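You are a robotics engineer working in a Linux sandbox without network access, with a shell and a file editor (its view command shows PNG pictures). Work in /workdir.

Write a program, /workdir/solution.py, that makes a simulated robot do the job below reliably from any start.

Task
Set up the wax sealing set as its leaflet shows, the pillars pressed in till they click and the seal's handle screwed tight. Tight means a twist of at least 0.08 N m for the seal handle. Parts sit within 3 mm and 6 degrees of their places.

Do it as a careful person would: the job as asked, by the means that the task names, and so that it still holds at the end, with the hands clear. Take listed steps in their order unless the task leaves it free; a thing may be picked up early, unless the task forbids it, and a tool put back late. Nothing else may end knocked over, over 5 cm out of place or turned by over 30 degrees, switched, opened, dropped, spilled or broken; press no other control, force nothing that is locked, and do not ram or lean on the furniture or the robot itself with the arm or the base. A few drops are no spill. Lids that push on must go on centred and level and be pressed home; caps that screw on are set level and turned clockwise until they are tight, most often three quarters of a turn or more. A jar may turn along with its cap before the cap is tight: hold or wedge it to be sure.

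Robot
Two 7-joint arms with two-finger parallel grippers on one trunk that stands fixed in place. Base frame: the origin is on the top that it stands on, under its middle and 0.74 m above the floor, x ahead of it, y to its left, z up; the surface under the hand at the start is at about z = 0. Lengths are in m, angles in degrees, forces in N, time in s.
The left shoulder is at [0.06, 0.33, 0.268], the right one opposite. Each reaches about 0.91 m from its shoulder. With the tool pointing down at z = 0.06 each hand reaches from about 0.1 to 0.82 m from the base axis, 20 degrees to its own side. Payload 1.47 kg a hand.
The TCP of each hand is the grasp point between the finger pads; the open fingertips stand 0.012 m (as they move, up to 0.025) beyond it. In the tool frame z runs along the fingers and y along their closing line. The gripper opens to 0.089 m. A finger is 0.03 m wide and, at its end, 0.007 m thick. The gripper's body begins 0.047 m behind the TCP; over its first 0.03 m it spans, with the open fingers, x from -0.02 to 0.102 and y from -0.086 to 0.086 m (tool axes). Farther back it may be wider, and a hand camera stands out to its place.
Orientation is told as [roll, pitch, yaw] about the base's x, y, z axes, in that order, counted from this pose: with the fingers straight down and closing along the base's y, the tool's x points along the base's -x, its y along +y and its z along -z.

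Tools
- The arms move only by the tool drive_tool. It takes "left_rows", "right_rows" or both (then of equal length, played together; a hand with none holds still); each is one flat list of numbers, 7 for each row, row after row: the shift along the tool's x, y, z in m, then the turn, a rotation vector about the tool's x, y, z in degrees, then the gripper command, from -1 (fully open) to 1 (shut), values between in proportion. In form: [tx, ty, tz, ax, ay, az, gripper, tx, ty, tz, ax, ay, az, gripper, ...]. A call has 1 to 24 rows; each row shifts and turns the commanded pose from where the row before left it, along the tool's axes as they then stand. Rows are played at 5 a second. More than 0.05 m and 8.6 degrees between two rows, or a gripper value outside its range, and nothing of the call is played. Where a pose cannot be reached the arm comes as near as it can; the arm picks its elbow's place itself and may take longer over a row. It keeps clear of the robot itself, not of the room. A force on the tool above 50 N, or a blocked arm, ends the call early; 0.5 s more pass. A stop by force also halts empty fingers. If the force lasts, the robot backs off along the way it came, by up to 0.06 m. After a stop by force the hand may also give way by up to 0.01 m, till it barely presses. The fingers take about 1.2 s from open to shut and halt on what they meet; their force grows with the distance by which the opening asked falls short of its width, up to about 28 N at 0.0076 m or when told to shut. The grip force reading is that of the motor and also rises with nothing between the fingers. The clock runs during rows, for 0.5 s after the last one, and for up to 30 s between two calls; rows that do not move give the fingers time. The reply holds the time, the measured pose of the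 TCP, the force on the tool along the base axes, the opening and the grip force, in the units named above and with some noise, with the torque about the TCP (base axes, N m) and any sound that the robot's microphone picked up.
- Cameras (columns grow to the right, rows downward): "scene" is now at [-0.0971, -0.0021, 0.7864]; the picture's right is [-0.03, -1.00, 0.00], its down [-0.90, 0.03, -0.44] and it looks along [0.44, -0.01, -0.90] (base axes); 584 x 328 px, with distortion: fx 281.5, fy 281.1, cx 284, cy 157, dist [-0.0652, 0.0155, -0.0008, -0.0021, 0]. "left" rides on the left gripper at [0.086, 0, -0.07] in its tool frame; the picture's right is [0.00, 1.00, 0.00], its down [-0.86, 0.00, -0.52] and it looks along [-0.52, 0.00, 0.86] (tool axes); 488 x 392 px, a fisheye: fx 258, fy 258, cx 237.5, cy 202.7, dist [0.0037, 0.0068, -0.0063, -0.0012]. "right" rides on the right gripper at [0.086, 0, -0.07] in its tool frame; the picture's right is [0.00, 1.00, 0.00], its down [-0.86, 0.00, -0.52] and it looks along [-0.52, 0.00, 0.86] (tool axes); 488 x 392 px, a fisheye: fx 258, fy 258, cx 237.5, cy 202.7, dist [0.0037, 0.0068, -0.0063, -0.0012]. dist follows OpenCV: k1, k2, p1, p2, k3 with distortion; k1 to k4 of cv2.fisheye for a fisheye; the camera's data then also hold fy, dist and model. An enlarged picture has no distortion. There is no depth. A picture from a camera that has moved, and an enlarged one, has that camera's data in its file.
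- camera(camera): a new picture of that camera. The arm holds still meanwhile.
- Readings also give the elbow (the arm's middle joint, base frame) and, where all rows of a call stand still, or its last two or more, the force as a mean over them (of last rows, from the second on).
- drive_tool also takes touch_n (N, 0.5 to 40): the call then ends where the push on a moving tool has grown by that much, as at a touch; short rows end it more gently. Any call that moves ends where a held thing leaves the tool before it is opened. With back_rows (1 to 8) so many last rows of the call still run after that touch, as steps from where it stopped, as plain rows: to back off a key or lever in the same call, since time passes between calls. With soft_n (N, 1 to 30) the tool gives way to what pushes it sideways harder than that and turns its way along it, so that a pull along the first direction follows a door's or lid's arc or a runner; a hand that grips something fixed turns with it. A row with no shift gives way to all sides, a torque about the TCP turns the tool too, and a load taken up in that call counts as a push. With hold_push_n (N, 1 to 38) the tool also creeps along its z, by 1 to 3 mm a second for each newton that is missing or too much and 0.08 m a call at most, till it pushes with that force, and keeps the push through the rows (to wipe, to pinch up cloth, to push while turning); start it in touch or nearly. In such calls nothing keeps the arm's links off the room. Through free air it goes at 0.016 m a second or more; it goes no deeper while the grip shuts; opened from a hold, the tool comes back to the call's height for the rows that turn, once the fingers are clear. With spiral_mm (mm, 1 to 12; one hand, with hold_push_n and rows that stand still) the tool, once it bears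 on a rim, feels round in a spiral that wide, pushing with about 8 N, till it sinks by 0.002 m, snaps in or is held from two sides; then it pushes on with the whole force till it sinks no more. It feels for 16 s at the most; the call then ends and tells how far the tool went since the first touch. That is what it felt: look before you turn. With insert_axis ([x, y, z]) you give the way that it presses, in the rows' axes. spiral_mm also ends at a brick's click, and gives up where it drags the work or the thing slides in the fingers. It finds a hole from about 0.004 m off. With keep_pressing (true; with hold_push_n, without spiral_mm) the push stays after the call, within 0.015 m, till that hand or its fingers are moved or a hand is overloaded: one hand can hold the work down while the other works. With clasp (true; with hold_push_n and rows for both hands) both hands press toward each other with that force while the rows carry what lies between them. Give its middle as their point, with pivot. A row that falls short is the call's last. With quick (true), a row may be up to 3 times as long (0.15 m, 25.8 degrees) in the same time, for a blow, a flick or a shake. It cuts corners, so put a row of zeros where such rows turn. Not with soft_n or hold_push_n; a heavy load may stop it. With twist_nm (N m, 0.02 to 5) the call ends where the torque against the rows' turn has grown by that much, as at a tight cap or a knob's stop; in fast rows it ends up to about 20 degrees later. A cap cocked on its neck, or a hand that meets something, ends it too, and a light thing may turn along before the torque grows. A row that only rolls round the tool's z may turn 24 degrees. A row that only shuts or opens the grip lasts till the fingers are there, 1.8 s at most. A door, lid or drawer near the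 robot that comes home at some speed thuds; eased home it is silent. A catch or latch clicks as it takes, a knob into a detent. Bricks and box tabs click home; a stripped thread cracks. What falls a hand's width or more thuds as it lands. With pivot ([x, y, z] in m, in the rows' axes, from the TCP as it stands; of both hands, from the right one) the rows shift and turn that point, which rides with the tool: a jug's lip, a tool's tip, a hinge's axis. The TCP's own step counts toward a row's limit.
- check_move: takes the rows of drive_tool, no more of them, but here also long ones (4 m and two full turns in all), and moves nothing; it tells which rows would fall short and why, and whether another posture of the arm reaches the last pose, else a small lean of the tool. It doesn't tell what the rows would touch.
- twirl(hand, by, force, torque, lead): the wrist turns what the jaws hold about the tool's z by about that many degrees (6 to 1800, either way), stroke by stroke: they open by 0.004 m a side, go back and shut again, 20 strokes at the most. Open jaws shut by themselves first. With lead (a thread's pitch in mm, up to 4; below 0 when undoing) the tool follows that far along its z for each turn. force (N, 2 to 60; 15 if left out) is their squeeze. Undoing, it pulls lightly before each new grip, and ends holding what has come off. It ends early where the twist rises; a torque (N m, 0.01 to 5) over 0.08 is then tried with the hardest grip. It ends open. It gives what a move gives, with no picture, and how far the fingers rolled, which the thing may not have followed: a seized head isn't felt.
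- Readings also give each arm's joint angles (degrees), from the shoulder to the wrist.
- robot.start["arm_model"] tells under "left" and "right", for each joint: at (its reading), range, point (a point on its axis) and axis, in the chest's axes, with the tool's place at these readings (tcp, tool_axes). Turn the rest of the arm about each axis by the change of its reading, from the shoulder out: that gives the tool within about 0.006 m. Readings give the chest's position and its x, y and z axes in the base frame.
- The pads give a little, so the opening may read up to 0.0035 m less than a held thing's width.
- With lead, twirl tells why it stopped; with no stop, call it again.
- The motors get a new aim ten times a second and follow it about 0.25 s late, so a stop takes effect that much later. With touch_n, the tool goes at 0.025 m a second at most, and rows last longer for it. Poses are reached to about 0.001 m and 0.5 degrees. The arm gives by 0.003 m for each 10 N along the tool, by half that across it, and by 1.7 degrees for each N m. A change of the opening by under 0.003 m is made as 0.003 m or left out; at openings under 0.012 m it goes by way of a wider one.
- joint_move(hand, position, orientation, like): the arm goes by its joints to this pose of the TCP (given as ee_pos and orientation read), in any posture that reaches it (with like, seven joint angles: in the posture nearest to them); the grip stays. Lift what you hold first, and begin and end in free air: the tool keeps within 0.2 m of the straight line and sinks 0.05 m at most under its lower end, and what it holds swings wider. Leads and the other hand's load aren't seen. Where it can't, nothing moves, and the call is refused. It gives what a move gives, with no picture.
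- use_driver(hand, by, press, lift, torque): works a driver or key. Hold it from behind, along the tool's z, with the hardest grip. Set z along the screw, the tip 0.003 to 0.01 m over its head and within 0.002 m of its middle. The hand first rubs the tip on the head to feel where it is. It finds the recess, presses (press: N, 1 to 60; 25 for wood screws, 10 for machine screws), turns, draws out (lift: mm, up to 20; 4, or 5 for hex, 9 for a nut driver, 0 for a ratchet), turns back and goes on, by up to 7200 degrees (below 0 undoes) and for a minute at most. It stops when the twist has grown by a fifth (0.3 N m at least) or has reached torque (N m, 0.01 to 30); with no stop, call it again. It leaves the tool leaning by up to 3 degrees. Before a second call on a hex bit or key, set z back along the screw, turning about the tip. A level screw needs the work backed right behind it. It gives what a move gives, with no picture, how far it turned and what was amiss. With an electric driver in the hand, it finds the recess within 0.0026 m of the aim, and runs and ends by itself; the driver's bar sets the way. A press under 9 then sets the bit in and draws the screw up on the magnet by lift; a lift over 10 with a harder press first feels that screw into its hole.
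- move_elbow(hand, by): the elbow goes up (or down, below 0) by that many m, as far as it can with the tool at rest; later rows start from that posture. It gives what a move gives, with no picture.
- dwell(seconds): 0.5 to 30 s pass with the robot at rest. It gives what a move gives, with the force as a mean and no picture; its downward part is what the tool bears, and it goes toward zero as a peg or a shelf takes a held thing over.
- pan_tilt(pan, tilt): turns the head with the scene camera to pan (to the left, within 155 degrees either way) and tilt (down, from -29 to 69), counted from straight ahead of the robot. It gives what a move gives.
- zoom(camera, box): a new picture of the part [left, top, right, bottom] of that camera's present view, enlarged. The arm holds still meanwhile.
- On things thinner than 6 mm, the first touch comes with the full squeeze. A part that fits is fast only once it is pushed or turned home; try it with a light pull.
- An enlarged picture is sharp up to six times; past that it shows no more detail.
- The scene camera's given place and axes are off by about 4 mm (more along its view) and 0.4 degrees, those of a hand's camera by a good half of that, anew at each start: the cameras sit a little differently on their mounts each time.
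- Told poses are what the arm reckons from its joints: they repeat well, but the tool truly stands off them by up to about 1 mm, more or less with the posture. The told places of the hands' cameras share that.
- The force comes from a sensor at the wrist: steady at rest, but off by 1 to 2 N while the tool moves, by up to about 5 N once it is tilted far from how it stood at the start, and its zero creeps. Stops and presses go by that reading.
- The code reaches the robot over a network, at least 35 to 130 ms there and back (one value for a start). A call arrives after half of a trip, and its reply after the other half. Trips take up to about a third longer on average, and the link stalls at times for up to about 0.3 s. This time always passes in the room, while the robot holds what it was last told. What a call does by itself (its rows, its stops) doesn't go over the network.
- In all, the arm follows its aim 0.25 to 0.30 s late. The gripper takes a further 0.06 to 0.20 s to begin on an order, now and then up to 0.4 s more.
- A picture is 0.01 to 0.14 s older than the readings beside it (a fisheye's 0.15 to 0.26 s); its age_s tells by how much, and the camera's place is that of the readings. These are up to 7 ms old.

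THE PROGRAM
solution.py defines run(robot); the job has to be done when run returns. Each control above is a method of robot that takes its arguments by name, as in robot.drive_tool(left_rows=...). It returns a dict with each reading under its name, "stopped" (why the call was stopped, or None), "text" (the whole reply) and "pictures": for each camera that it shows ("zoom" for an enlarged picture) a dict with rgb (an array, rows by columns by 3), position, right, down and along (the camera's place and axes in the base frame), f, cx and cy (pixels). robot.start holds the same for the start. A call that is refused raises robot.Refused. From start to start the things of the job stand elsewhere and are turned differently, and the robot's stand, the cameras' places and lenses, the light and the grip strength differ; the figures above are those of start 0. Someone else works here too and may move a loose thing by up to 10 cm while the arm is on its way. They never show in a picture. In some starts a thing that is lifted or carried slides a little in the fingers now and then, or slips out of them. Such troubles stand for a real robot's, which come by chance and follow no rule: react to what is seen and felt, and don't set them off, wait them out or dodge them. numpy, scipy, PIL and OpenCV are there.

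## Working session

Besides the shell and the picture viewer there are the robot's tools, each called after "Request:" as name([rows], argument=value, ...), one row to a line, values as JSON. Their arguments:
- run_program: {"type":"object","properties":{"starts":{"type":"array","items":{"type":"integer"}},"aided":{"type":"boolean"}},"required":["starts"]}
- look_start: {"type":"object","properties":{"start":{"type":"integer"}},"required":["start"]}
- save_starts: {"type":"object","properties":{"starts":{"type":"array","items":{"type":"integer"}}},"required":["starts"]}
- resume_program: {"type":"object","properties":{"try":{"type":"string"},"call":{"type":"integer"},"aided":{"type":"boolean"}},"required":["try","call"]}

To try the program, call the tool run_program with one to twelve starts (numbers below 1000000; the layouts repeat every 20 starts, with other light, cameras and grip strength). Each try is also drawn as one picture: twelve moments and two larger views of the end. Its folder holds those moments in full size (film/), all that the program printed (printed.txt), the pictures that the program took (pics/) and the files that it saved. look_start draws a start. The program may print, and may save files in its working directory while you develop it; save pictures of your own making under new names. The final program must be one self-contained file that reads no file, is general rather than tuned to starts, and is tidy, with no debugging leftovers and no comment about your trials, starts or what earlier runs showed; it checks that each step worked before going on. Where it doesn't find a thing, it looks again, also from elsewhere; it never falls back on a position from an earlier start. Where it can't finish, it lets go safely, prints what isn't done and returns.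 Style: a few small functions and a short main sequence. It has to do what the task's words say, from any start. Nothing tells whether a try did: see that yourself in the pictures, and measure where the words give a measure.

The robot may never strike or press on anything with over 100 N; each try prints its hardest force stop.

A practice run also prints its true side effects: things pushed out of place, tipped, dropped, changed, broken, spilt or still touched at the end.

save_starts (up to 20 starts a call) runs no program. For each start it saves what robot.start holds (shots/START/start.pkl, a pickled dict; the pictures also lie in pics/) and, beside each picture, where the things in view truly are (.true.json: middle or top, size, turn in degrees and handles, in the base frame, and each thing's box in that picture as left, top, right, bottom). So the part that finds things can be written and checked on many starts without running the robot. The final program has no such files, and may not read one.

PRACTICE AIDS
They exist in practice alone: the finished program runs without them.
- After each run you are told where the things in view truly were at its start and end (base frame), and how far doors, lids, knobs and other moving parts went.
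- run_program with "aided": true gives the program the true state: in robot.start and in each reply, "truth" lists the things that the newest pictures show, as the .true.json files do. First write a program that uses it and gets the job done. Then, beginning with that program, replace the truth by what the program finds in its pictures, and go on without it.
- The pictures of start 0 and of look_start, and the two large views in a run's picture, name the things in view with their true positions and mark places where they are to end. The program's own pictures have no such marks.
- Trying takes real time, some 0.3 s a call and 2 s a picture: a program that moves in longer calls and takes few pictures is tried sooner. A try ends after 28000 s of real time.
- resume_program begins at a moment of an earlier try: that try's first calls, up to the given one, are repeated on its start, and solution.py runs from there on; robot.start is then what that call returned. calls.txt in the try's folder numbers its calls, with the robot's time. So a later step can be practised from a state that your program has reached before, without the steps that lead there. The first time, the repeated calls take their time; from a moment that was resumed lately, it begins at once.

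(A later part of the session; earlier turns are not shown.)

```bash
cd /workdir; cat src/h_main.py
```

```text
# ---------------------------------------------------------------- handling

def grip(rig, part, move):
    """Takes hold of the part, after a last look from just above it."""
    arm, grasp, T, arm.span = move.arm, move.grasp, rig.place_of(part.name), move.width
    rig.park(rig.other(arm))
    arm.jaws(move.width + move.gap)
    rig.travel(arm, T @ grasp @ pose(-0.04 * Z))
    view = rig.picture(arm.side, around(apply(T, part.shape.middle), part.shape.radius + 0.01), part.name)
    seen, score = best_fit(part.shape, [view], [T], np.array([0.002, 0.002, 0, 0, 0, 0]), 8,
                           lambda near: 20 * np.linalg.norm((near - T)[:3, 3]),
                           doubt=(0.002, 0.002, 1e-5, 0.01, 0.01, 0.3), reach=0.003)
    note('last look', mm(inverse(T) @ seen), round(score, 2), round(showing(part.shape, [view], seen), 2))
    if score < 0.25 * showing(part.shape, [view], seen):
        rig.aim = None
        raise Trouble(f"the {part.name} is no longer where it was")
    tool = seen @ grasp
    arm.slide(tool @ pose(-0.03 * Z), within=0.0005)
    if not arm.creep(tool, 5, 0.002) or np.linalg.norm((arm.tool - tool)[:3, 3]) < 0.007:
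        arm.jaws(0)
    say(arm, 'gripped')
    if not arm.holds():
        rig.missed.append(move.width)
        arm.withdraw(move.width + move.gap)
        raise Trouble(f"the fingers missed the {part.name}")
    hold = inverse(arm.tool) @ seen
    squared = swing(hold[:3, :3] @ grasp[:3, 1], Y) @ hold[:3, :3]
    pinch = apply(grasp, 0.018 * Z)
    arm.load, arm.source = (part, pose(apply(hold, pinch) * (1, 0, 1) - squared @ pinch, squared)), arm.tool
    del rig.things[part.name]


def lift(rig, arm):
    """Raises a part that was just taken, and draws it out from under whatever overhangs it."""
    part, hold = arm.load
    arm.slide(shifted(arm.tool, (0.006 + part.entry) * Z), step=0.005, within=0.003)
    cloud = apply(arm.tool, np.vstack([apply(hold, part.shape.points[::5]), arm.shape.cloud]))
    column = np.vstack([cloud + rise * Z for rise in np.arange(0, 0.08, 0.006)])
    for way in np.vstack([0 * Z, lathe((12, 0), (25, 0), (40, 0), sides=12)]):
        if rig.clearance(column + way) > 0.002 * bool(way.any()):
            note('lift', (1000 * way).round())
            return arm.slide(shifted(arm.tool, way), step=0.005, within=0.003)


def let_go(rig, arm):
    part, hold = arm.load
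    rig.things[part.name], arm.load = (part.shape, arm.tool @ hold), None
    arm.withdraw(arm.span + RELEASE)


def sight(rig, arm):
    """Where the held part is, by all three cameras, each set right by how it sees what takes the part."""
    part, hold = arm.load
    if not arm.holds():
        raise Trouble(f"the {part.name} slipped out of the fingers")
    base = STOVE if part is LADLE else FOOT
    close = around(apply(arm.tool @ hold, part.shape.middle), part.shape.radius + 0.01)
    both = np.vstack([close, apply(rig.place_of(base.name), base.shape.corners)])
    wide, *others = (rig.picture(camera, both, part.name) for camera in (arm.side, rig.other(arm).side, "scene"))
    own, others = rig.picture(arm.side, close, part.name), [view for view in others if rig.anchor(view, base.name) > 0.3]
    if not others:
        raise Trouble(f"the {base.name} is no longer where it was")
    rig.anchor(wide, base.name)
    hand, own.camera, views = wide.camera @ inverse(own.camera) @ arm.tool, wide.camera, [own, *others]
    T = hand @ hold
    seen, score = best_fit(part.shape, views, [shifted(T, d * Z) for d in (0, -0.004, 0.004, -0.008)],
                           penalty=lambda slid: 8 * abs(slid[2, 3] - T[2, 3]), doubt=(0.002, 0.001, 0.003, 0.5, 3, 0.5),
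                           axes=swing(hand[:3, 2], -Z) @ hand[:3, :3])
    note('sight', mm(inverse(arm.tool) @ hand), mm(inverse(T) @ seen), deg(inverse(T) @ seen), len(views), round(score, 2), round(showing(part.shape, views, seen), 2))
    if score <= 0.33 * showing(part.shape, views, seen):
        raise Trouble(f"the {part.name} has shifted in the fingers")
    arm.load = part, inverse(hand) @ seen
    return seen


def insert(rig, arm, goal):
    """Lowers the held part until it is seen and felt in its seat; where it lands on the rim, aims anew and feels round."""
    part, felt = arm.load[0], np.inf
    for attempt in range(5):
        seen = sight(rig, arm)
        tool, error = goal @ inverse(seen) @ arm.tool, (seen - goal)[:3, 3]
        note('error', (1000 * error).round(1))
        if rig.fast or min(error[2], (error[2] + felt) / 2) < 0.002 and np.hypot(*error[:2]) < 0.005:
            return
        arm.slide(shifted(arm.tool, max(0, part.entry + 0.003 - error[2]) * Z), within=0.002)
        arm.slide(shifted(tool, (part.entry + 0.003) * Z), within=0.0003)
        arm.creep(shifted(tool, -0.003 * (part is not LADLE) * Z), 3 if part is LADLE else 6)
        note('touch', (1000 * (arm.tool - tool)[:3, 3]).round(1), arm.read('wrist_force'))
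        if attempt and part is not LADLE and arm.holds() and (arm.tool - tool)[2, 3] > 0.002:
            rig.doubted = True
            arm.rest(5, hold_push_n=8, spiral_mm=3, insert_axis=(-arm.tool[2, :3]).tolist())
            note('spiral', (1000 * (arm.tool - tool)[:3, 3]).round(1), str(rig.last['stopped'])[:70])
        felt = abs((arm.tool - tool)[2, 3])
    raise Trouble(f"the {part.name} does not go in")


def from_above(rig, part, point, opening, yaws=range(0, 360, 30)):
    """An arm and a pose with the fingers straight down at the point."""
    for arm in rig.by_ease(point):
        for tool in sorted((upright(point, yaw) for yaw in yaws), key=lambda T: -arm.tool[:3, 0] @ T[:3, 0]):
            if rig.reaches(arm, tool) and rig.room(hand_shape(opening), tool, [part.name]) > 0.001:
                return arm, tool
    rig.shunned.clear()
    raise Trouble(f"no hand gets over the {part.name}")


def touch(rig, arm, tool, beyond):
    """Sets the shut fingertips on what lies under them at this pose, or by so much lower."""
    rig.park(rig.other(arm))
    arm.jaws(0)
    rig.travel(arm, shifted(tool, 0.015 * Z))
    arm.slide(shifted(tool, 0.004 * Z), within=0.0005)
    if not arm.creep(shifted(tool, -beyond * Z), 3):
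        raise Trouble("the fingertips met nothing")


def drag(rig, part):
    """Draws a part that is hemmed in a little toward free room, under the shut fingertips."""
    T, middle = rig.place_of(part.name), rig.place_of("board")[:3, 3]
    point, points = apply(T, part.pinches[0][0]), apply(T, part.shape.points) + 0.002 * Z

    def gain(way):
        free = rig.clearance(points + way, [part.name, "table", "board"], 0.025)
        return free + 3 * rig.clearance(points + way, [part.name], 0) + 0.2 * way @ unit(middle - point)

    rig.shunned, rig.missed = [], []
    way = max(lathe((15, 0), (25, 0), sides=12), key=gain)
    rise = (points - point)[np.hypot(*(points - point).T[:2]) < 0.022, 2].max()
    yaws = np.degrees(np.arctan2(way[1], way[0])) + np.array([0, 180, 30, 150, -30, -150, 90, -90])
    arm, tool = from_above(rig, part, point + 0.003 * unit(way) + (rise + tip_reach(0)) * Z, 0, yaws)
    note('drag', arm.side, mm(tool), (1000 * way).round(), rise)
    touch(rig, arm, tool, rise + 0.002)
    arm.play(line(arm.tool, shifted(arm.tool, way), 0.002), hold_push_n=3)
    say(arm, 'dragged')
    arm.withdraw(0)
    rig.things[part.name] = part.shape, shifted(T, way)


def carry(rig, part):
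    """Takes the part to its seat, or a step towards it."""
    move = Planner(rig, part).plan() if len(rig.missed) < 2 else None
    if not move:
        return drag(rig, part)
    note('plan', move.arm.side, move.final, mm(move.grasp), deg(move.grasp @ pose(R=DOWN)), move.width, move.gap, mm(move.goal))
    arm = move.arm
    grip(rig, part, move)
    lift(rig, arm)
    rig.fast, tool = False, move.goal @ inverse(arm.load[1])
    rig.travel(arm, shifted(tool, (0.012 + part.entry * move.final) * Z))
    if move.final:
        insert(rig, arm, move.goal)
    else:
        arm.creep(shifted(tool, -0.004 * Z), 3)
    if part is KNOB and move.final:
        screw(rig, arm)
    let_go(rig, arm)


def recover(rig, arm):
    """After a mishap: puts back what the hand still holds, or notes where it fell, and gets clear."""
    if arm.load and arm.holds():
        with suppress(Trouble):
            rig.travel(arm, shifted(arm.source, 0.025 * Z))
        over_it = np.linalg.norm((arm.tool - arm.source)[:2, 3]) < 0.01
        arm.creep(arm.source if over_it else shifted(arm.tool, -arm.tool[2, 3] * Z), 3)
        let_go(rig, arm)
    elif arm.load:
        (part, hold), arm.load = arm.load, None
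        rig.things[part.name] = part.shape, pose((arm.tool @ hold)[:3, 3] * (1, 1, 0)) @ part.rests[-1]
    rig.park(arm)


# ---------------------------------------------------------------- fastening

def press(rig, part):
    """Pushes a pillar down with shut fingers until it clicks. The arm gives sideways under load, which would
    cock the pillar, so each step also takes that drift back."""
    arm, tool = from_above(rig, part, apply(rig.place_of(part.name), (0.062 + tip_reach(0)) * Z), 0)
    touch(rig, arm, tool, 0.004)
    start, zero, steps = arm.tool, arm.read("wrist_force")[2], []
    while not rig.fast and arm.read("wrist_force")[2] - zero < 42 and len(steps) < 40:
        steps.append((start - arm.tool)[:3, 3] * (1, 1, 0) - 0.0015 * Z)
        if arm.play([shifted(arm.tool, steps[-1])] * 3)["stopped"]:
            steps = []
            break
    note('pressed', len(steps), arm.read('wrist_force'), mm(inverse(start) @ arm.tool), rig.fast)
    arm.drive(line(arm.tool, shifted(arm.tool, 0.015 * Z - sum(steps)), 0.005))
    if not rig.fast:
        rig.aim, rig.things[part.name] = None, (part.shape, rig.place_of(part.name) @ part.shape.over)
        raise Trouble(f"{part.name} does not click with this end down")


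def screw(rig, arm):
    """Turns the handle on until the twist rises, and then tries it once more."""
    stops = 0
    for _ in range(5):
        reply = rig.call("twirl", hand=arm.side, by=90 if stops else 900, force=20, torque=0.14, lead=1000 * PITCH)
        note('twirl', reply['stopped'], reply.get('fingers rolled'), reply.get('strokes'), arm.read('ee_pos'), arm.read('wrist_force'))
        arm.grip = 1 - 2 * float(arm.read("grip_width")) / OPEN
        stops = stops + 1 if "twist" in (reply["stopped"] or "") else 0
        if stops == 2:
            rig.fast = True
            return


def fasten(rig, part):
    """Presses or screws a seated part home where it needs that; tells whether it is done."""
    if part in PILLARS and not rig.fast:
        press(rig, part)
    if part is KNOB and not (rig.fast and off_seat(rig, part)[2, 3] < 0.0017 - THREAD):
        T, rig.fast = rig.place_of(part.name), False
        point, width, _ = part.pinches[0]
        arm, tool = from_above(rig, part, apply(T, point) + (tip_reach(width) - 0.01) * Z, 40)
        grip(rig, part, Move(arm, inverse(T) @ tool, width, 0.04 - width))
        screw(rig, arm)
        let_go(rig, arm)
        return False
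    return True


# ---------------------------------------------------------------- the job

def in_place(rig, part):
    """Looks whether the part sits in its seat; where it seems just off, measures it once more against the slate."""
    for again in (False, True):
        rig.doubted |= again
        if rig.doubted:
            locate(rig, FOOT)
            rig.doubted = False
        locate(rig, part, anchored=again)
        if seated(rig, part) or np.linalg.norm(off_seat(rig, part)[:3, 3]) > 0.015:
            break
    note('==', part.name, 'seat', mm(off_seat(rig, part)), deg(off_seat(rig, part)), seated(rig, part))
    return seated(rig, part)


def persist(rig, step, what):
    """Repeats a step, getting clear after each mishap, until it tells that it is done."""
    rig.shunned, rig.missed, rig.fast, rig.wary = [], [], False, False
    for _ in range(16):
        try:
            if step():
                return
        except Trouble as trouble:
            print(f"{what}: {trouble}; trying again")
            note('TROUBLE', what, trouble)
            rig.doubted = True
            rig.shunned += [rig.aim, (rig.aim[0], rig.aim[0].tool)] if rig.aim else []
            for arm in rig.arms:
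                with suppress(Trouble):
                    recover(rig, arm)
    raise Trouble(f"{what} did not work out")


def install(rig, part):
    """Puts a part in and fastens it, once its support is in place; one that was done before only has to be still there."""
    support = {LADLE: STOVE, KNOB: SEAL}.get(part)

    def step():
        if in_place(rig, part):
            return part in rig.placed or fasten(rig, part)
        rig.placed.discard(part)
        if support and not in_place(rig, support):
            return install(rig, support)
        return carry(rig, part)

    checkpoint(rig, part.name)
    persist(rig, step, f"putting in the {part.name}")
    rig.placed.add(part)


def run(robot):
    rig, pans = Rig(robot), cycle((0, 8, -8))
    try:
        persist(rig, lambda: get_bearings(rig, next(pans)), "finding the set")
        for stage in ((CANDLE, *PILLARS), (CANDLE, STOVE, LADLE, SEAL, KNOB), (LADLE, KNOB)):
            for part in stage:
                install(rig, part)
            rig.doubted = True
        print("The set stands as its leaflet shows.")
    except Exception as trouble:
        left = ", ".join(part.name for part in PARTS if part not in rig.placed)
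        print(f"Gave up: {trouble}. Not done: {left or 'the last check'}.")
    for arm in rig.arms:
        with suppress(Trouble):
            recover(rig, arm)
```

```bash
cd /workdir; cat src/g_job.py
```

```text
# ---------------------------------------------------------------- planning a move

STEEPEST = 61
RELEASE = 0.009
# How deep the fingers bite and with which sides of their pads, how much wider than the part they open,
# and what room they keep from other things.
ROOMY = (0.01, 0.007, 0.005, 0.003), (), (0.018, 0.01), 0.0008
TIGHT = (0.005, 0.003, 0.0015), (0, -1, 1), (0.01, 0.006), 0.0008
GRAZING = (0.003, 0.0015), (0, -1, 1), (0.005,), -0.0025


@dataclass
class Move:
    arm: Arm
    grasp: np.ndarray             # the tool's pose in the part's frame
    width: float
    gap: float                    # how much wider the fingers open
    goal: np.ndarray = None       # the part's pose at the end
    final: bool = True


def grasps(part, ends, bites, sides):
    """Tool poses in the part's frame, each with the width to grip and how poor a hold it gives. The pinch lies by
    the bite within the pad's end, and within the side that is lower at one of the ends of the move, or a given one."""
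    for rank, (point, width, rolls) in enumerate(part.pinches):
        frames = [spin(Z, yaw) @ roll @ DOWN for roll in rolls for yaw in range(0, 360, min(part.step, 180))]
        frames = (np.array(frames)[:, None] @ [spin(Y, lean) for lean in np.arange(-180, 180, 7.5)]).reshape(-1, 3, 3)
        for R in frames[np.sort(np.unique(frames.round(3) + 0.0, axis=0, return_index=True)[1])]:
            slopes, _, downs = np.transpose([T[2, :3] @ R for T in ends])
            if -downs.max() > np.cos(np.radians(STEEPEST)):
                choices = dict.fromkeys([*np.clip(2 * slopes, -1, 1).round(1), *sides])
                for (order, side), bite in product(enumerate(choices), bites):
                    offset = (0.0155 - max(bite, 0.004)) * side, 0, bite - tip_reach(width)
                    flaw = 2 * rank + 2 * order + 0.012 / bite + 5 * (point[0] * R[0, 0] > 0) + 6 * (width > 0.08)
                    yield pose(point + R @ offset, R), width, flaw


def free_spots(rig, part):
    """Points on the board with room around them for the part and the fingers, the handiest first."""
    reach = 0.085 if part in (LADLE, STOVE) else 0.06

    def cost(point):
        free = rig.clearance(around(point + 0.01 * Z, reach / 2), [part.name, "board", "table"]) + reach / 2
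        near = min(np.hypot(*(point - arm.points[0])[:2]) for arm in rig.arms)
        return 30 * max(0, reach - free) + 4 * max(0, 0.3 - near) + abs(point[0] - 0.29) + 0.3 * abs(point[1])

    chosen = []
    for point in sorted(apply(rig.place_of("board"), box(range(-270, 271, 15), range(-90, 91, 15), (8,))), key=cost):
        if len(chosen) < 6 and all(np.linalg.norm(point - earlier) > 0.05 for earlier in chosen):
            chosen.append(point)
    return chosen


class Planner:
    """Finds grips and stopovers that get a part to its seat."""

    def __init__(self, rig, part):
        self.rig, self.part, self.known, self.spots = rig, part, {}, free_spots(rig, part)
        self.bites, self.sides, self.gaps, self.room = ROOMY
        self.screens = [rig.things[other.name] for other in rig.placed]

    def fits(self, arm, tool, width, gap):
        """Whether the hand has room at this pose, shut or opened by the gap, and on its way back, and the arm gets there."""
        def has_room():
            shut, opened = (hand_shape(round(1000 * min(opening, OPEN))) for opening in (width, width + gap))
            back = [tool @ pose(-depth * Z) for depth in (0.02, 0.04)]
            ways = [(opened, tool), (shut, tool)] + [(opened, T) for T in (*back, shifted(back[1], 0.05 * Z))]
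            return (apply(tool, shut.cloud)[:, 2].min() > self.room
                    and all(self.rig.room(hand, T, [self.part.name]) > self.room for hand, T in ways))

        def gets_there():
            return all(self.rig.reaches(arm, T) for T in (tool, tool @ pose(-0.04 * Z), shifted(tool, 0.09 * Z)))

        place = (tool.round(3) + 0.0).tobytes()
        region = (tool[:3] * (30, 30, 30, 60)).round().astype(int).tobytes()
        for key, test in (((place, width, gap, self.room), has_room), ((region, arm), gets_there)):
                self.known[key] = test()
            if not self.known[key]:
                return False
        return True

    def drawback(self, goal, tool):
        """A part is best laid across the robot's front, with the hand's camera beyond it and seeing it."""
        blind = hidden(apply(goal, [self.part.shape.middle]), (tool @ LENS)[:3, 3], self.screens)[0]
        return 3 * abs(goal[0, 2]) - tool[0, 0] + 2 * blind

    def transfers(self, T, goals, final):
        """Ways for one hand to take the part from T to one of the goals, which lie the same way up; the handiest first."""
        options, ends = [], (T, goals[0])
        strain = {arm: 8 * sum(arm.strain(end[:3, 3]) for end in ends) for arm in self.rig.arms}
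        tools = {arm: T[:3, :3].T @ arm.tool[:3, 0] for arm in self.rig.arms}
        for grasp, width, flaw in grasps(self.part, ends, self.bites, self.sides):
            leans = np.degrees(np.arccos(np.clip([-end[2] @ grasp[:, 2] for end in ends], -1, 1)))
            for arm in self.rig.arms if leans[1] < self.part.lean + 1 or not final else ():
                effort = leans @ leans / 400 + strain[arm] - tools[arm] @ grasp[:3, 0] / 3
                options.append((flaw + effort + 15 * self.rig.missed.count(width), arm, grasp, width))
        for _, arm, grasp, width in sorted(options, key=lambda option: option[0]):
            if self.fits(arm, T @ grasp, width, self.gaps[-1]):
                gap = next(gap for gap in self.gaps if self.fits(arm, T @ grasp, width, gap))
                for goal in sorted(goals, key=lambda goal: self.drawback(goal, goal @ grasp)):
                    if self.fits(arm, goal @ grasp, width, RELEASE):
                        yield Move(arm, grasp, width, gap, goal, final)

    def stopovers(self, T):
        """For each tilt and free spot, the poses in which the part can be set down there; one that stands
        on its head can be tipped to any side."""
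        shape, sides = self.part.shape, range(0, 360, 45 if self.part.step == 15 and T[2, 2] < -0.99 else 360)
        for point, R in product(self.spots, [spin(Y, tilt) @ spin(Z, side) for tilt in self.part.tilts for side in sides]):
            centred = pose(-(R @ shape.middle) * (1, 1, 0) - (shape.corners @ R[2]).min() * Z, R)
            poses = [pose(point, spin(Z, a)) @ centred for a in range(0, 360, 30)]
            poses = [T for T in poses if self.rig.clearance(apply(T, shape.points), [self.part.name, "board"]) > 0.004]
            yield from [poses] if poses else []

    def first_move(self, T, stops):
        """The first move of a way from T to the seat by so many stopovers, at which the part may land a little off."""
        part = self.part
        if not stops:
            home = self.rig.place_of(FOOT.name) @ part.seat
            return next(self.transfers(T, [home @ turn(Z, a) for a in range(0, 360, part.step)], True), None)
        for goals in self.stopovers(T):
            for move in islice(self.transfers(T, goals, False), 3):
                landings = [pose(move.goal[:3, 3] + 0.003 * s * (X + Y), spin(Z, 4 * s) @ move.goal[:3, :3])
                            for s in (1, -1)]
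                if all(self.first_move(landing, stops - 1) for landing in landings):
                    return move
        return None

    def plan(self):
        for (self.bites, self.sides, self.gaps, self.room), stops in product((ROOMY, TIGHT, GRAZING), range(3)):
            move = self.first_move(self.rig.place_of(self.part.name), stops)
            if move:
                return move
        return None
```

```bash
cd /workdir; cat src/f_parts.py
```

```text
# ---------------------------------------------------------------- the parts

@dataclass(eq=False)
class Part:
    """A part of the set; lengths in m, angles in degrees."""
    name: str
    shape: Shape
    rests: list                   # how it may lie about
    step: int                     # the least turn about its z that leaves it the same; 15 for round ones
    seat: np.ndarray = None       # its place on the slate
    entry: float = 0.0            # how far above the seat it begins to go in
    pinches: list = None          # points to grip, with its width there and the turns that bring y across it; the best first
    lean: int = 15                # how far the tool may lean when it is put in
    tilts: tuple = (0,)           # at which it may be set down on the way


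def seat(at, z, yaw=0):
    return pose(np.r_[at, z] / 1000, spin(Z, yaw))


def lying(z, tilt):
    return pose(z * Z / 1000, spin(Y, tilt))


def pinch(z, width, x=0, rolls=(0,), axis=X):
    return np.array([x, 0, z]) / 1000, width / 1000, [spin(axis, roll) for roll in rolls]


FOOT = Part("slate foot", SLATE, [lying(8, 0)], 360)
CANDLE = Part("tea light", TEA_LIGHT, [lying(8, 0)], 15, seat(WELL, 15), 0.005,
              [pinch(z, 38) for z in (12, 8, 4)], tilts=(0, 90))
PILLARS = [Part(f"pillar {i + 1}", PILLAR, [lying(15, 0), lying(14, 90)], 15, seat(WELL + hole, 14), 0.006,
                [pinch(z, 12) for z in (44, 31, 18, 51, 11)] + [pinch(31, 62, rolls=(90,))], lean=45, tilts=(90,))
           for i, hole in enumerate(HOLES)]
STOVE = Part("stove plate", PLATE, [lying(16, 0), lying(8, 0)], 180, seat(WELL, 68.2), 0.007,
             [pinch(4, 56), pinch(4, 84, rolls=(90,), axis=Z)], lean=38)
LADLE = Part("spoon", SPOON, [lying(8, 4), lying(13, 0)], 360, seat(WELL, 65.8, 180), 0.011,
             [pinch(13, 12, x, range(0, 360, 10)) for x in (72, 58, 88)] + [pinch(11.7, 37)], lean=45, tilts=(4, -60))
SEAL = Part("die", DIE, [lying(8, 0), lying(20, 90)], 90, seat(POCKET, 16), 0.004, [pinch(9.5, 24)], tilts=(0, 40))
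KNOB = Part("handle", HANDLE, [lying(8, 0), lying(15.5, 83)], 15, seat(POCKET, 34), 0.005,
            [pinch(50, 24.5)], lean=2, tilts=(0, 83))
PARTS = [CANDLE, *PILLARS, STOVE, LADLE, SEAL, KNOB]
THREAD, PITCH = 0.004, 0.001      # the handle is screwed down this far below its seat


def tidied(part, T):
    """The same pose, turned about the part's own axis so that its y is as level as its symmetry allows."""
    if angle(T[:3, 2], Z) < 0.5:
        return T
    turns = range(0, 360, 1 if part.step == 15 else part.step)
    return min((T @ turn(Z, a) for a in turns), key=lambda same: same[2, 0])


def off_seat(rig, part):
    """The part's pose, told from its seat."""
    return inverse(rig.place_of(FOOT.name) @ part.seat) @ rig.place_of(part.name)


def seated(rig, part):
    error = off_seat(rig, part)
    twist = (np.degrees(np.arctan2(error[1, 0], error[0, 0])) + part.step / 2) % part.step - part.step / 2
    return (np.hypot(*error[:2, 3]) < 0.0025 and -0.003 - THREAD * (part is KNOB) < error[2, 3] < 0.0022
            and angle(error[:3, 2], Z) < 4.5 and (part.step == 15 or abs(twist) < 5))


def depth(rig, shape, T, slate=False):
    """How far a shape reaches down into the top, the board or, if asked, the floor of the slate's holes."""
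    depths = []
    for name, level in [("table", 0), ("board", 0.008)] + [(FOOT.name, 0.014)] * slate:
        corners = apply(inverse(rig.place_of(name)) @ T, shape.corners)
        depths += list(level - corners[(np.abs(corners) < rig.things[name][0].half - 0.005)[:, :2].all(1), 2])
    return max(depths)


def intrusion(rig, shape, T):
    """How far a shape reaches into the leaflet from its front or its sides."""
    up_the_sheet = 0.2 * (SHEET[-1] - SHEET[-5])
    return max(0, -LEAFLET.distance(apply(inverse(rig.place_of("leaflet")) @ T, shape.corners) + up_the_sheet).min())


def sunk(rig, part, T):
    """A penalty on poses that reach deep into what the part lies on, or into the leaflet."""
    return (100 * max(0, depth(rig, part.shape, T, slate=part is not FOOT) - 0.004)
            + 10 * max(0, intrusion(rig, part.shape, T) - 0.012))


def remember(rig, part, T):
    """Notes a part's pose, settled on what it lies on. The leaflet must stand behind it,
    and the slate takes along what stands on it."""
    deep = depth(rig, part.shape, T)
    T = tidied(part, shifted(T, deep * (abs(deep) < 0.0025) * Z))
    rig.things[part.name] = part.shape, T
    rig.things["leaflet"] = LEAFLET, rig.place_of("leaflet") @ pose(intrusion(rig, part.shape, T) * Y)
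    for rider in rig.placed if part is FOOT else ():
        rig.things[rider.name] = rider.shape, T @ rider.seat


def ways_to_lie(part):
    """The part's rests on the board, mostly, and on the bare top and on the slate."""
    return [shifted(rest, z * Z) for rest in part.rests for z in (0, 0, -0.008, 0.02 * (part is not FOOT))]


# ---------------------------------------------------------------- finding things

def find_furniture(rig, wide, sides):
    """The board by its outline, and the leaflet by its own along the board's far side; roughly."""
    def outlined(shape, starts):
        def unseen(T):
            return -np.mean([fit(shape, [view], T, LEVEL, 0.014)[1] for view in sides])
        T = best_fit(shape, [wide], starts, penalty=unseen, doubt=LEVEL, reach=0.025)[0]
        return best_fit(shape, [wide], [T], np.array([0.012, 0.012, 0, 0, 0, 2]), 30, unseen, doubt=LEVEL, reach=0.02)

    board, score = outlined(BOARD, [pose(at, spin(Z, -90)) for at in box(range(150, 451, 30), range(-300, 301, 30), (0,))])
    note('board', round(score, 2), mm(board))
    if score < 0.65:
        raise Trouble("the board is not in sight")
    leaflet = outlined(LEAFLET, [board @ pose(at) for at in box(range(-250, 251, 25), range(110, 270, 25), (0,))])[0]
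    rig.things.update(board=(BOARD, board), holders=(HOLDERS, board), leaflet=(LEAFLET, leaflet),
                      walls=(WALLS, pose(board[:3, 3])))


def balance(rig, camera, view):
    """Takes a camera's colour cast out, by the board's green, unless glare has washed that out."""
    spots = apply(rig.place_of("board"), box(range(-300, 301, 10), range(-110, 111, 10), (8,)))
    light = np.log(view.sample(view.pixels(spots)[None])[0] + 4)
    light = light[np.isfinite(light).all(1)]
    if len(light) > 50 and np.median(light[:, 1]) < np.log(250):
        rig.tints[camera] = rig.tints[camera] * np.exp(np.median(light - light[:, 1:2], 0) - (-0.04, 0, -0.12))


def spot(rig, part, views, least=0.6):
    """Notes where the views show the part, roughly; tells whether they do."""
    def allowed(turns, middles):
        x, y, z = apply(inverse(rig.place_of("board")), middles).T
        in_view = LEAFLET.distance(apply(inverse(rig.place_of("leaflet")), middles + 0.02 * Z)) > 0
        return (abs(x) < 0.55) & (abs(y) < 0.3) & (z > 0) & (z < 0.11) & in_view & (TRUNK.distance(middles) > 0.03)
    reach = 0.001 + 0.04 * part.shape.radius
    T, merit = search(part.shape, views, ways_to_lie(part), allowed, np.array([reach, reach, 0.002, 1, 1, 10]))
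    if merit >= least:
        rig.things[part.name] = part.shape, T
        for view in views:
            view.discount(part.shape, T)
    return merit >= least


def views_from_elsewhere(rig):
    """Close views of the board and the top around it, a stretch at a time."""
    for x in (0, -0.17, 0.17, -0.33, 0.33):
        target = apply(rig.place_of("board"), (x, 0, 0.01))
        yield rig.look(rig.by_ease(target), target, 0.2, None, 2)


def sought(rig, part):
    """Each time round, notes another place where the part may be."""
    if part.name in rig.things:
        yield
    for views in chain(map(Rig.survey, [rig] * 2), views_from_elsewhere(rig)):
        for _ in range(2):
            if spot(rig, part, views, 0.45):
                yield


def close_fit(rig, part, views, T):
    """The part's exact pose near T, and the part of its edges that the views bear out."""
    shape = part.shape

    def near(turns, middles):
        return np.linalg.norm(middles - apply(T, shape.middle), axis=1) < 0.02 + shape.radius / 2 + 2 * shape.middle[0]

    tumbled = [pose((height - (shape.corners @ R[2]).min()) * Z, R) for height in (0, 0.008, 0.028)
               for R in Rotation.random(100, RANDOM).as_matrix()]
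    found = [search(shape, views, rests, near, np.array([0.002, 0.002, 0.003, 8, 8, 10]))
             for rests in ([pose(T[2, 3] * Z, T[:3, :3])], ways_to_lie(part), ways_to_lie(part), tumbled, tumbled)]
    starts = [T] + [start for start, _ in found]
    if part is FOOT:
        starts += [start @ turn(Z, 180) for start in starts]
    if part in (FOOT, STOVE):
        starts = [start if start[2, 2] > 0 else start @ shape.over for start in starts]
    wobble = np.array([0.001] * 3 + [0.2 / shape.radius] * 3)
    T = best_fit(shape, views, starts, wobble, 24, partial(sunk, rig, part))[0]
    T, score = best_fit(shape, views, [T], wobble / 2, 8, partial(sunk, rig, part))
    up = np.sign(T[2, 2]) * T[:3, 2]
    tilt = angle(up, Z)
    if tilt < 20:
        middle, R = apply(T, shape.middle), swing(up, Z) @ T[:3, :3]
        level = fit(shape, views, pose(middle - R @ shape.middle, R), FREE[:3] + LEVEL[3:], 0.0015)
        note('level', round(tilt, 1), round(score, 2), round(level[1], 2))
        T, score = level if tilt < 2.5 or level[1] > score - 0.06 * (tilt < 8) else (T, score)
    return T, score * (max(merit for _, merit in found) > 0.3)


def wick(view, T):
    """Above 0 where the view shows a wick on top of a tea light at T, below 0 where it shows a bare face."""
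    if angle(view.camera[:3, 3] - T[:3, 3], T[:3, 2]) > 70:
        return 0
    face = apply(T, box(np.linspace(-12, 12, 49), np.linspace(-12, 12, 49), (17,))).reshape(49, 49, 3)
    light = np.log(np.nan_to_num(view.sample(view.pixels(face))).mean(2) + 4)
    return np.abs(cv2.GaussianBlur(light, (0, 0), 0.6) - cv2.GaussianBlur(light, (0, 0), 3))[12:-12, 12:-12].max() - 0.06


def stud(view, T):
    """Above 0 where the view shows a stud on top of a die at T, below 0 where it shows none."""
    points, _, offset, clear, share = view.edges(DIE, T, 0.001)
    return (share * (apply(inverse(T), points)[:, 2] > 0.0145)) @ (clear * np.exp(-(offset / 0.0005) ** 2) - 0.1)


def right_way_up(rig, part, views, T, foot):
    """The wick tells a tea light's ends apart, and the stud a die's. A pillar's ends look alike:
    its foot is taken to be the end nearer to where that last was."""
    if part in (CANDLE, SEAL):
        mark = wick if part is CANDLE else stud
        return max(T, T @ part.shape.over, key=lambda way: sum(mark(view, way) for view in views) - sunk(rig, part, way))
    if part in PILLARS:
        return min(T, T @ part.shape.over, key=lambda way: np.linalg.norm(way[:3, 3] - foot))
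    return T


def locate(rig, part, anchored=False):
    """Measures the part's pose from close by, or against the slate; looks from more sides in doubt,
    and searches where the part is gone."""
    foot = rig.things.get(part.name, (None, pose(-Z)))[1][:3, 3]
    for _ in sought(rig, part):
        (shape, T), views = rig.things[part.name], []
        for least in (0.55, 0.42):
            middle = apply(T, shape.middle)
            views = rig.look(rig.by_ease(middle), middle, 0.1 if anchored else shape.radius + 0.02, part.name, 2, views)
            for view in views[-2:] * anchored:
                rig.anchor(view, FOOT.name)
            T, score = close_fit(rig, part, views, T)
            note('fit', part.name, mm(T), round(angle(T[:3, 2], Z), 1), round(score, 2))
            if score > least and np.linalg.norm(apply(T, shape.middle) - middle) < 0.018:
                return remember(rig, part, right_way_up(rig, part, views, T, foot))
            if score < 0.2:
                break
        del rig.things[part.name]
    raise Trouble(f"the {part.name} is nowhere to be seen")


def calibrate(rig, arm):
    """Finds how a hand's camera really sits, from three views of the slate."""
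    for _ in sought(rig, FOOT):
        views = rig.look([arm], apply(rig.place_of(FOOT.name), 0.02 * Z), 0.115, FOOT.name, 3, twist=80)
        balance(rig, arm.side, views[0])
        del rig.things[FOOT.name]
        if not spot(rig, FOOT, views):
            continue
        T, results = rig.place_of(FOOT.name), []
        for yaw in np.arctan2(T[1, 0], T[0, 0]) * 180 / np.pi + np.array([0, 180, 2, 182, -2, 178]):
            for view in views:
                view.camera = view.told
            start = pose((*T[:2, 3], 0.008), spin(Z, yaw))
            fitted = fit(SLATE, views, start, LEVEL, 0.008, mount_doubt=MOUNT)
            results.append((*fitted, inverse(views[0].told) @ views[0].camera))
        T, score, mount = max(results, key=lambda result: result[1])
        note('calib', arm.side, mm(T), round(np.degrees(np.arctan2(T[1, 0], T[0, 0])), 2), round(score, 2), mm(mount), deg(mount))
        if score > 0.45:
            rig.things[FOOT.name], rig.mounts[arm.side] = (SLATE, T), mount
            return
        del rig.things[FOOT.name]
    raise Trouble("the slate foot is nowhere to be seen")


def get_bearings(rig, pan):
    """Finds the board, the leaflet and the slate, calibrates the cameras, and notes where the parts lie."""
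    for arm in rig.arms:
        rig.park(arm)
    rig.call("pan_tilt", pan=pan, tilt=65)
    rig.head = camera_pose(rig.call("camera", camera="scene")["pictures"]["scene"])
    wide, sides = rig.picture("scene", box((100, 680), (-500, 450), (0, 150))), rig.survey()[2:]
    find_furniture(rig, wide, sides)
    for camera, view in zip(rig.tints, [wide] + sides):
        balance(rig, camera, view)
    for arm in rig.arms:
        calibrate(rig, arm)
    views = rig.survey()
    board = fit(BOARD, views[2:], rig.place_of("board"), LEVEL, 0.014)[0]
    rig.things.update(board=(BOARD, board), holders=(HOLDERS, board))
    fit(BOARD, views[:2], board, FIXED, 0.014, mount_doubt=MOUNT)
    rig.mounts["scene"] = inverse(views[0].told) @ views[0].camera
    wide.camera = wide.told @ rig.mounts["scene"]
    rig.things["leaflet"] = LEAFLET, fit(LEAFLET, [wide] + views[2:], rig.place_of("leaflet"), LEVEL, 0.02)[0]
    for part in (STOVE, CANDLE, LADLE, KNOB, SEAL, *PILLARS):
        spot(rig, part, views)
    note('bearings', {k: (*mm(v[1]).round().astype(int).tolist(), round(np.degrees(np.arctan2(v[1][1, 0], v[1][0, 0])))) for k, v in rig.things.items()})
    return True
```

```bash
cd /workdir; cat src/c_shapes.py src/e_rig.py
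```

```text
# ---------------------------------------------------------------- shapes (given in mm, kept in m)

# Bounds on redness log(R/G), on log(R/G) + log(B/G), and on log brightness over the picture's median.
COLOURS = {"brass": ((-0.08, -2, -2), (0.6, -0.38, 2)), "red": ((0.36, 0.15, -2), (0.85, 0.75, -0.1)),
           "wax": ((0.4, 0.45, -2), (2, 2, 2)), "walnut": ((0.12, -0.07, -2), (0.4, 0.2, -0.1)),
           "slate": ((-0.12, -0.1, -1.4), (0.08, 0.12, -0.2)), "white": ((-0.04, -0.13, 0.04), (0.11, 0.1, 2)),
           "pale": ((-0.06, -0.13, -0.35), (0.08, 0.15, 2))}


def box(xs, ys, zs):
    return np.array(list(product(xs, ys, zs))) / 1000


def lathe(*profile, at=(0, 0), sides=32):
    """Points of a convex body turned about z from (radius, height) pairs."""
    turns = np.arange(sides) * 2 * np.pi / sides
    return np.array([(at[0] + r * np.cos(t), at[1] + r * np.sin(t), z) for r, z in profile for t in turns]) / 1000


def creases(points, spacing):
    """Samples along the edges of a convex body: place, step along the edge, and the normals on both sides."""
    hull, samples = ConvexHull(points), []
    normals = hull.equations[:, :3]
    for i, (triangle, others) in enumerate(zip(hull.simplices, hull.neighbors)):
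        for k, j in enumerate(others):
            if j > i and normals[i] @ normals[j] < 0.9999:
                a, b = points[np.delete(triangle, k)]
                n = max(1, round(np.linalg.norm(b - a) / spacing))
                samples += [(a + (b - a) * (s + 0.5) / n, (b - a) / n, normals[i], normals[j]) for s in range(n)]
    return np.array(samples)


class Shape:
    """A thing made of convex pieces, some of a known colour, with the mouths of holes on its top."""

    def __init__(self, pieces, mouths=(), spacing=0.001):
        self.pieces, self.corners = pieces, np.vstack([points for _, points in pieces])
        self.middle, self.half = (self.corners.min(0) + self.corners.max(0)) / 2, np.ptp(self.corners, axis=0) / 2
        self.radius = np.linalg.norm(self.corners - self.middle, axis=1).max()
        self.over = pose(2 * pieces[0][1].mean(0), spin(X, 180))
        planes = [np.unique(ConvexHull(points).equations.round(7), axis=0) for _, points in pieces]
        self.planes, self.starts = np.vstack(planes), np.cumsum([0] + [len(p) for p in planes[:-1]])
        samples = [creases(points, spacing) for _, points in pieces]
        inside, around, inset = [], [], max(0.0015, 0.03 * self.radius)
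        for (colour, points), edges in zip(pieces, samples):
            for p, _, left, right in RANDOM.choice(edges, 32 if colour else 0):
                centre, half, out = points.mean(0), np.ptp(points, axis=0) / 2, unit(left + right)
                inside.append((*centre + (p - centre) * np.maximum(0.6, 1 - inset / half), list(COLOURS).index(colour)))
                if self.distance((p + 4 * inset * out)[None])[0] > 1.5 * inset:
                    around.append((*p + 4 * inset * out, inside[-1][3], *out))
        self.inside, self.around = np.array(inside), np.array(around)
        for mouth in mouths:
            edge = creases(np.vstack([mouth, mouth.mean(0) - Z]), spacing)
            samples.append([(p, step, Z, 0 * Z) for p, step, _, _ in edge if abs(step[2]) < 1e-9])
        self.points, self.tangents, self.left, self.right = np.transpose(np.concatenate(samples), (1, 0, 2))
        self.sharp = (self.left * self.right).sum(1) < 0.5

    def distance(self, points):
        """At least how far each point lies outside the shape."""
        heights = points @ self.planes[:, :3].T + self.planes[:, 3]
        return np.maximum.reduceat(heights, self.starts, axis=1).min(1)

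    def hides(self, points, eye, margin):
        """Which of the points lie behind the shape, grown by the margin; a piece that holds the eye hides nothing."""
        near = points @ self.planes[:, :3].T + self.planes[:, 3] - margin
        far = self.planes[:, :3] @ eye + self.planes[:, 3] - margin
        crossing = near / (near - far + 1e-12)
        enter = np.maximum.reduceat(np.where(near > 0, np.where(far > 0, 2, crossing), 0), self.starts, axis=1)
        leave = np.minimum.reduceat(np.where((near <= 0) & (far > 0), crossing, 1), self.starts, axis=1)
        return ((enter < leave) & (np.maximum.reduceat(far, self.starts) > 0)).any(1)

    def outline(self, eye):
        """Points and tangents of the edges that an eye sees."""
        sight = eye - self.points
        left, right = (self.left * sight).sum(1) > 0, (self.right * sight).sum(1) > 0
        seen = np.flatnonzero((left != right) | (left & self.sharp))
        seen = seen[~self.hides(self.points[seen], eye, -1e-4)]
        return self.points[seen], self.tangents[seen]


WELL, POCKET = np.array([-34, 0]), np.array([58, 0])
HOLES = [np.array([x, y]) for x in (-32, 32) for y in (-19, 19)]
SHEET = np.vstack([box((-210, 210), (0, 2), (0,)), box((-210, 210), (143, 145), (265,))])

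SLATE = Shape([("slate", box((-88, 88), (-45, 45), (0, 20)))],
              [lathe((19.7, 20), at=WELL), box(POCKET[0] + np.array([-12.5, 12.5]), (-12.5, 12.5), (20,))]
              + [lathe((3.6, 20), at=WELL + hole) for hole in HOLES], spacing=0.003)
TEA_LIGHT = Shape([(None, lathe((19, 0), (19, 15.7))), ("white", lathe((18, 14), (18, 15)))])
PILLAR = Shape([("brass", lathe((6, 7), (6, 55))), (None, lathe((2.6, 0), (3.4, 0.9), (3.4, 61.1), (2.6, 62)))])
PLATE = Shape([("walnut", box((-42, 42), (-28, 28), (0, 8)))],
              [lathe((15.2, 8))] + [lathe((4, 8), at=hole) for hole in HOLES], spacing=0.002)
SPOON = Shape([(None, lathe((8, 0), (13, 11))), ("brass", lathe((18.5, 11), (18.5, 12.5))),
               ("wax", lathe((13.5, 12), (13.5, 12.7))), ("brass", box((17, 50), (-2.8, 2.8), (11.2, 13))),
               ("walnut", lathe((3.7, 48), (6.1, 54.5), (6.1, 94), (3.7, 97.5), at=(-13, 0)) @ spin(Y, -90))])
DIE = Shape([("brass", box((-12, 12), (-12, 12), (0, 13.5))), (None, lathe((2.5, 13.5), (2.5, 22), (1.5, 23)))])
HANDLE = Shape([("brass", lathe((7.5, 0), (7.5, 12))), ("red", lathe((7.5, 12), (6, 22))),
                ("red", lathe((6, 22), (12.2, 41), (12.5, 58.5), (6.3, 66)))])

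BOARD = Shape([(None, box((-310, 310), (-120, 120), (0, 8)))], spacing=0.005)
HOLDERS = Shape([(None, box((-291, -114), (45, 75), (8, 24))), (None, box((135, 195), (35, 85), (8, 24))),
                 (None, box((-268, -200), (-61, -19), (8, 15.5))),
                 (None, lathe((2.5, 8), (2.5, 17), at=(240, -40), sides=8))], spacing=0.003)
LEAFLET = Shape([("pale", SHEET), (None, np.vstack([SHEET, box((-210, 210), (193,), (0,))]))], spacing=0.008)
TABLE = Shape([(None, box((-1500, 1500), (-1500, 1500), (-500, 0))),
               (None, box((-130, 20), (-45, 45), (0, 700)))], spacing=1)      # the top, and the post of the head
# Told from the board's middle: the walls to the right and behind, and the next table to the left.
WALLS = Shape([(None, box(xs, ys, (0, 1500))) for xs, ys in (((-900, 900), (-900, -575)), ((370, 900), (-900, 900)),
                                                             ((-900, 900), (680, 900)))], spacing=1)
TRUNK = Shape([("white", lathe(*profile, at=(60, y), sides=12)) for y in (-330, 330)
               for profile in (((62, 0), (62, 22)), ((45, 0), (70, 200), (70, 340)))], spacing=1)


def tip_reach(width):
    """How far the fingertips stand beyond the TCP at this opening."""
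    return np.sqrt(0.055 ** 2 - (width / 2 - 0.009) ** 2) - 0.0299


@cache
def hand_shape(width_mm):
    """The hand in its tool frame, and a cloud of points all over it and its camera."""
    w, tip = width_mm / 2, 1000 * tip_reach(width_mm / 1000)
    blocks = [((-22, 22), (-50, 50), (-80, -46)), ((-56, 38), (-50, 56), (-190, -80)), ((-45, 45), (-45, 45), (-290, -190))]
    for s in (-1, 1):
        blocks += [((-15.5, 15.5), (s * w, s * (w + 7)), (tip - 40, tip)), ((-8, 8), (s * w, s * (w + 43)), (-80, tip - 55)),
                   ((-8, 8), (s * (w + 7), s * (w + 14)), (tip - 40, tip - 8)),
                   ((-17, 17), (s * (w + 1), s * (w + 20)), (-46, tip - 38))]
    camera = (70, 102), (-16, 16), (-95, -58)
    shape = Shape([("pale", box(*block)) for block in blocks] + [(None, box(*camera))], spacing=1)
    shape.cloud = np.vstack([box(*[np.linspace(a, b, int(abs(b - a) / (5 - min(block[2]) / 10)) + 2) for a, b in block])
                             for block in blocks + [camera]])
    return shape


# ---------------------------------------------------------------- the robot in its room

LENS = pose((0.086, 0, -0.07), np.column_stack([Y, unit(np.array([-0.854, 0, -0.52])), unit(np.array([-0.52, 0, 0.854]))]))


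def around(point, radius):
    return point + np.vstack([lathe((1000 * radius, 0), sides=8), np.outer([-0.5, 0.5], radius * Z)])


class Rig:
    """The robot, and what it knows of the things around it."""

    def __init__(self, robot):
        self.robot, self.last = robot, robot.start
        self.arms = [Arm(self, "left"), Arm(self, "right")]
        self.head = camera_pose(robot.start["pictures"]["scene"])
        self.mounts = {name: np.eye(4) for name in ("scene", "left", "right")}
        self.tints = {name: np.ones(3) for name in self.mounts}
        self.things = {"table": (TABLE, pose()), "trunk": (TRUNK, pose())}
        self.placed = set()       # the parts that are done
        self.fast = False         # whether the part in work has clicked in or is screwed tight
        self.doubted = False      # whether the slate may have moved
        self.wary = False         # whether a hand has run into something during the step in work
        self.aim = None           # the arm that moved last, and where to
        self.shunned = []         # such aims as ended in trouble
        self.missed = []          # the widths of grips that took no hold

    def call(self, name, **options):
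        try:
            reply = getattr(self.robot, name)(**options)
        except self.robot.Refused as refusal:
            raise Trouble(f"{name} was refused: {refusal}") from refusal
        if "left_ee_pos" in reply:
            self.last = reply
        self.fast |= bool(re.search(r"^heard: .*(snap|click)", reply["text"], re.M))
        self.wary |= bool(re.search(r"passed its limit|blocked", reply.get("stopped") or ""))
        return reply

    def place_of(self, name):
        return self.things[name][1]

    def other(self, arm):
        return self.arms[arm is self.arms[0]]

    def clearance(self, points, skip=(), least=0.06):
        """How far the points keep from all known things, if that is less than the given distance."""
        for name, (shape, T) in self.things.items():
            if name not in skip and least > -0.003:
                near = points[points[:, 2] < (shape.corners @ T[2, :3]).max() + T[2, 3] + max(least, 0)]
                near = (near - T[:3, 3]) @ T[:3, :3]
                near = near[(np.abs(near - shape.middle) < shape.half + max(least, 0)).all(1)]
                least = min(least, shape.distance(near).min()) if len(near) else least
        return least

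    def room(self, hand, T, skip):
        """How far a hand at this pose keeps from all known things, thin ones included, up to 2 mm.
        The finished stove is easily upset and gets a wider berth."""
        least = self.clearance(apply(T, hand.cloud), skip, 0.002)
        for name, (shape, at) in self.things.items():
            if name not in skip and least > -0.003 and shape.radius < 0.06:
                berth = {SPOON: 0.008, PLATE: 0.006}.get(shape, 0) * (LADLE in self.placed)
                probes = shape.points if shape is PLATE and berth else shape.corners
                least = min(least, hand.distance(apply(inverse(T) @ at, probes[::4])).min() - berth)
        return least

    def reaches(self, arm, T):
        """Whether the arm gets to this pose with ease, its hand and wrist well off both shoulders."""
        hand = apply(T, np.vstack([-0.22 * Z, hand_shape(50).cloud[::7]]))
        own, other = (np.hypot(*(hand - each.points[0]).T[:2]) for each in (arm, self.other(arm)))
        if hand[0, 0] < 0.17 or own[0] < 0.22 or other[0] < 0.2 or own.min() < 0.085 or other.min() < 0.12:
            return False
        if any(arm is who and np.abs((T - bad)[:2] * (1, 1, 1, 5)).max() < 0.3 for who, bad in self.shunned):
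            return False
        q = arm.posture(T)
        return q is not None and arm.slack(q) > 5 and abs(q[6]) < 155

    def travel(self, arm, goal):
        """Up, across and down to the goal, no higher than the things on the way ask for; wider of them in mid-flight."""
        cloud, start, self.aim = arm.shape.cloud, arm.tool, (arm, goal)
        if arm.load:
            cloud = np.vstack([cloud, apply(arm.load[1], arm.load[0].shape.points[::5])])

        def clear(T, by=0.008):
            points = apply(T, cloud)
            return (points[:, 2].min() > by + 0.03 and self.clearance(points, ["walls"], 0.03) > by
                    and self.clearance(points, (), 0) > -0.003)

        def margin(T):
            return 0.013 + min(0.012, *(np.hypot(*(T - end)[:2, 3]) / 4 for end in (start, goal)))

        for height in np.arange(min(start[2, 3], goal[2, 3]), 0.5, 0.015):
            up, over = (shifted(T, max(0, height - T[2, 3]) * Z) for T in (start, goal))
            if arm.posture(over) is not None and all(clear(T, margin(T)) for T in [up] + arm.route(up, over)):
                break
        else:
            raise Trouble(f"no free way for the {arm.side} hand to {goal[:3, 3].round(3)}")
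        arm.slide(up, within=0.003)
        arm.sweep(over, clear)
        arm.slide(goal, step=0.015)

    def park(self, arm):
        home = upright((0.42, 0.38 * arm.sign, 0.40), 180)
        if np.linalg.norm(arm.tool[:3, 3] - home[:3, 3]) > 0.02:
            self.travel(arm, home)
        if not arm.load:
            arm.jaws(OPEN)

    def screens(self, subject):
        """What may hide a thing from a camera."""
        things = {name: thing for name, thing in self.things.items() if name not in ("table", "board")}
        things.update({arm.load[0].name: (arm.load[0].shape, arm.tool @ arm.load[1]) for arm in self.arms if arm.load})
        return [thing for name, thing in things.items() if name != subject]

    def limbs(self):
        return [(arm.shape, arm.tool) for arm in self.arms] + [(arm.links, pose()) for arm in self.arms]

    def picture(self, camera, points, subject=None):
        """An enlarged picture that holds the points."""
        lens = self.robot.start["pictures"][camera]
        local = apply(inverse(self.head if camera == "scene" else self.arms[camera == "right"].tool @ LENS), points)
        off = np.linalg.norm(local[:, :2], axis=1, keepdims=True) + 1e-9
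        spread = off / local[:, 2:] if camera == "scene" else np.arctan2(off, local[:, 2:])
        size = np.array(lens["rgb"].shape[1::-1])
        pixels = np.clip(lens["f"] * local[:, :2] / off * spread + [lens["cx"], lens["cy"]], 0, size)
        middle, half = (pixels.max(0) + pixels.min(0)) / 2, np.maximum(np.ptp(pixels, axis=0) / 2, 36)
        corners = np.clip(np.r_[middle - half, middle + half], 0, np.tile(size, 2))
        picture = self.call("zoom", camera=camera, box=[int(v) for v in corners])["pictures"]["zoom"]
        return View(picture, self.mounts[camera], self.tints[camera], self.screens(subject) + self.limbs())

    def anchor(self, view, name):
        """Sets a view's camera right by how it sees a known thing; tells how well it does."""
        (shape, T), screens, view.screens = self.things[name], view.screens, self.screens(name) + self.limbs()
        score, view.screens = fit(shape, [view], T, FIXED, 0.006, mount_doubt=MOUNT)[1], screens
        return score

    def viewpoint(self, arms, target, radius, subject, earlier, twist):
        """A handy place from which a hand's camera sees the target, from a side unlike the earlier ones
        and with the hand turned from them by at least the twist."""
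        options, steps, hand, screens = [], (0, -0.06, 0.06, -0.12, 0.12), hand_shape(89), self.screens(subject)
        for (rank, arm), yaw in product(enumerate(arms), range(0, 360, 30)):
            R = upright(target, yaw)[:3, :3]
            effort = 0.6 * rank + 0.1 * np.linalg.norm(rotvec(arm.tool[:3, :3].T @ R))
            options += [(effort + 4 * np.hypot(x, y) + 6 * z, pose(target + (x, y, 0.09 + 0.6 * radius + z), R), arm)
                        for x, y, z in product(steps + (0.18,), steps, (0, 0.05, 0.1))]
        options.sort(key=lambda option: option[0])
        for (unseen, apart), (_, T, arm) in product(((0, 30), (0.3, 30), (1, 30), (1, 12)), options):
            eye, along = (T @ LENS)[:3, 3], (T @ LENS)[:3, 2]
            if (angle(target - eye, along) < 28 and angle(target - eye, -Z) < 42
                    and all(angle(target - eye, target - view.told[:3, 3]) > apart for view in earlier)
                    and all(angle(T[:3, 1], view.told[:3, 0]) >= twist for view in earlier)
                    and not hidden(around(target, 0.7 * radius), eye, [(hand, T)]).any()
                    and hidden(around(target + 0.005 * Z, 0.1 * radius), eye, screens).mean() <= unseen
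                    and self.clearance(apply(T, hand.cloud)) > 0.02 and self.reaches(arm, T)):
                return arm, T
        raise Trouble(f"no place to look at {target.round(3)} from")

    def look(self, arms, target, radius, subject, count, earlier=(), twist=0):
        """So many more views of a spot, from several sides, by the first of the arms that can."""
        views = list(earlier)
        for _ in range(count):
            arm, T = self.viewpoint(arms, target, radius, subject, views[-2:], twist)
            self.park(self.other(arm))
            self.travel(arm, T)
            arm.jaws(OPEN)
            views.append(self.picture(arm.side, around(target, radius), subject))
            arms = sorted(arms, key=lambda each: each is not arm)
        return views

    def by_ease(self, point):
        """The arms, first the one to which the point is handier; one that is out already goes before."""
        return sorted(self.arms, key=lambda arm: arm.strain(point) + 0.05 * (arm.tool[2, 3] > 0.38))

    def survey(self):
        """Views of the whole top: two from the head, and one from each parked hand of what its shoulder hides."""
        for arm in self.arms:
            self.park(arm)
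        return ([self.picture("scene", box((70, 480), ys, (10,))) for ys in ((-480, 20), (-60, 460))]
                + [self.picture(arm.side, box((100, 480), (140 * arm.sign, 580 * arm.sign), (10,))) for arm in self.arms])
```

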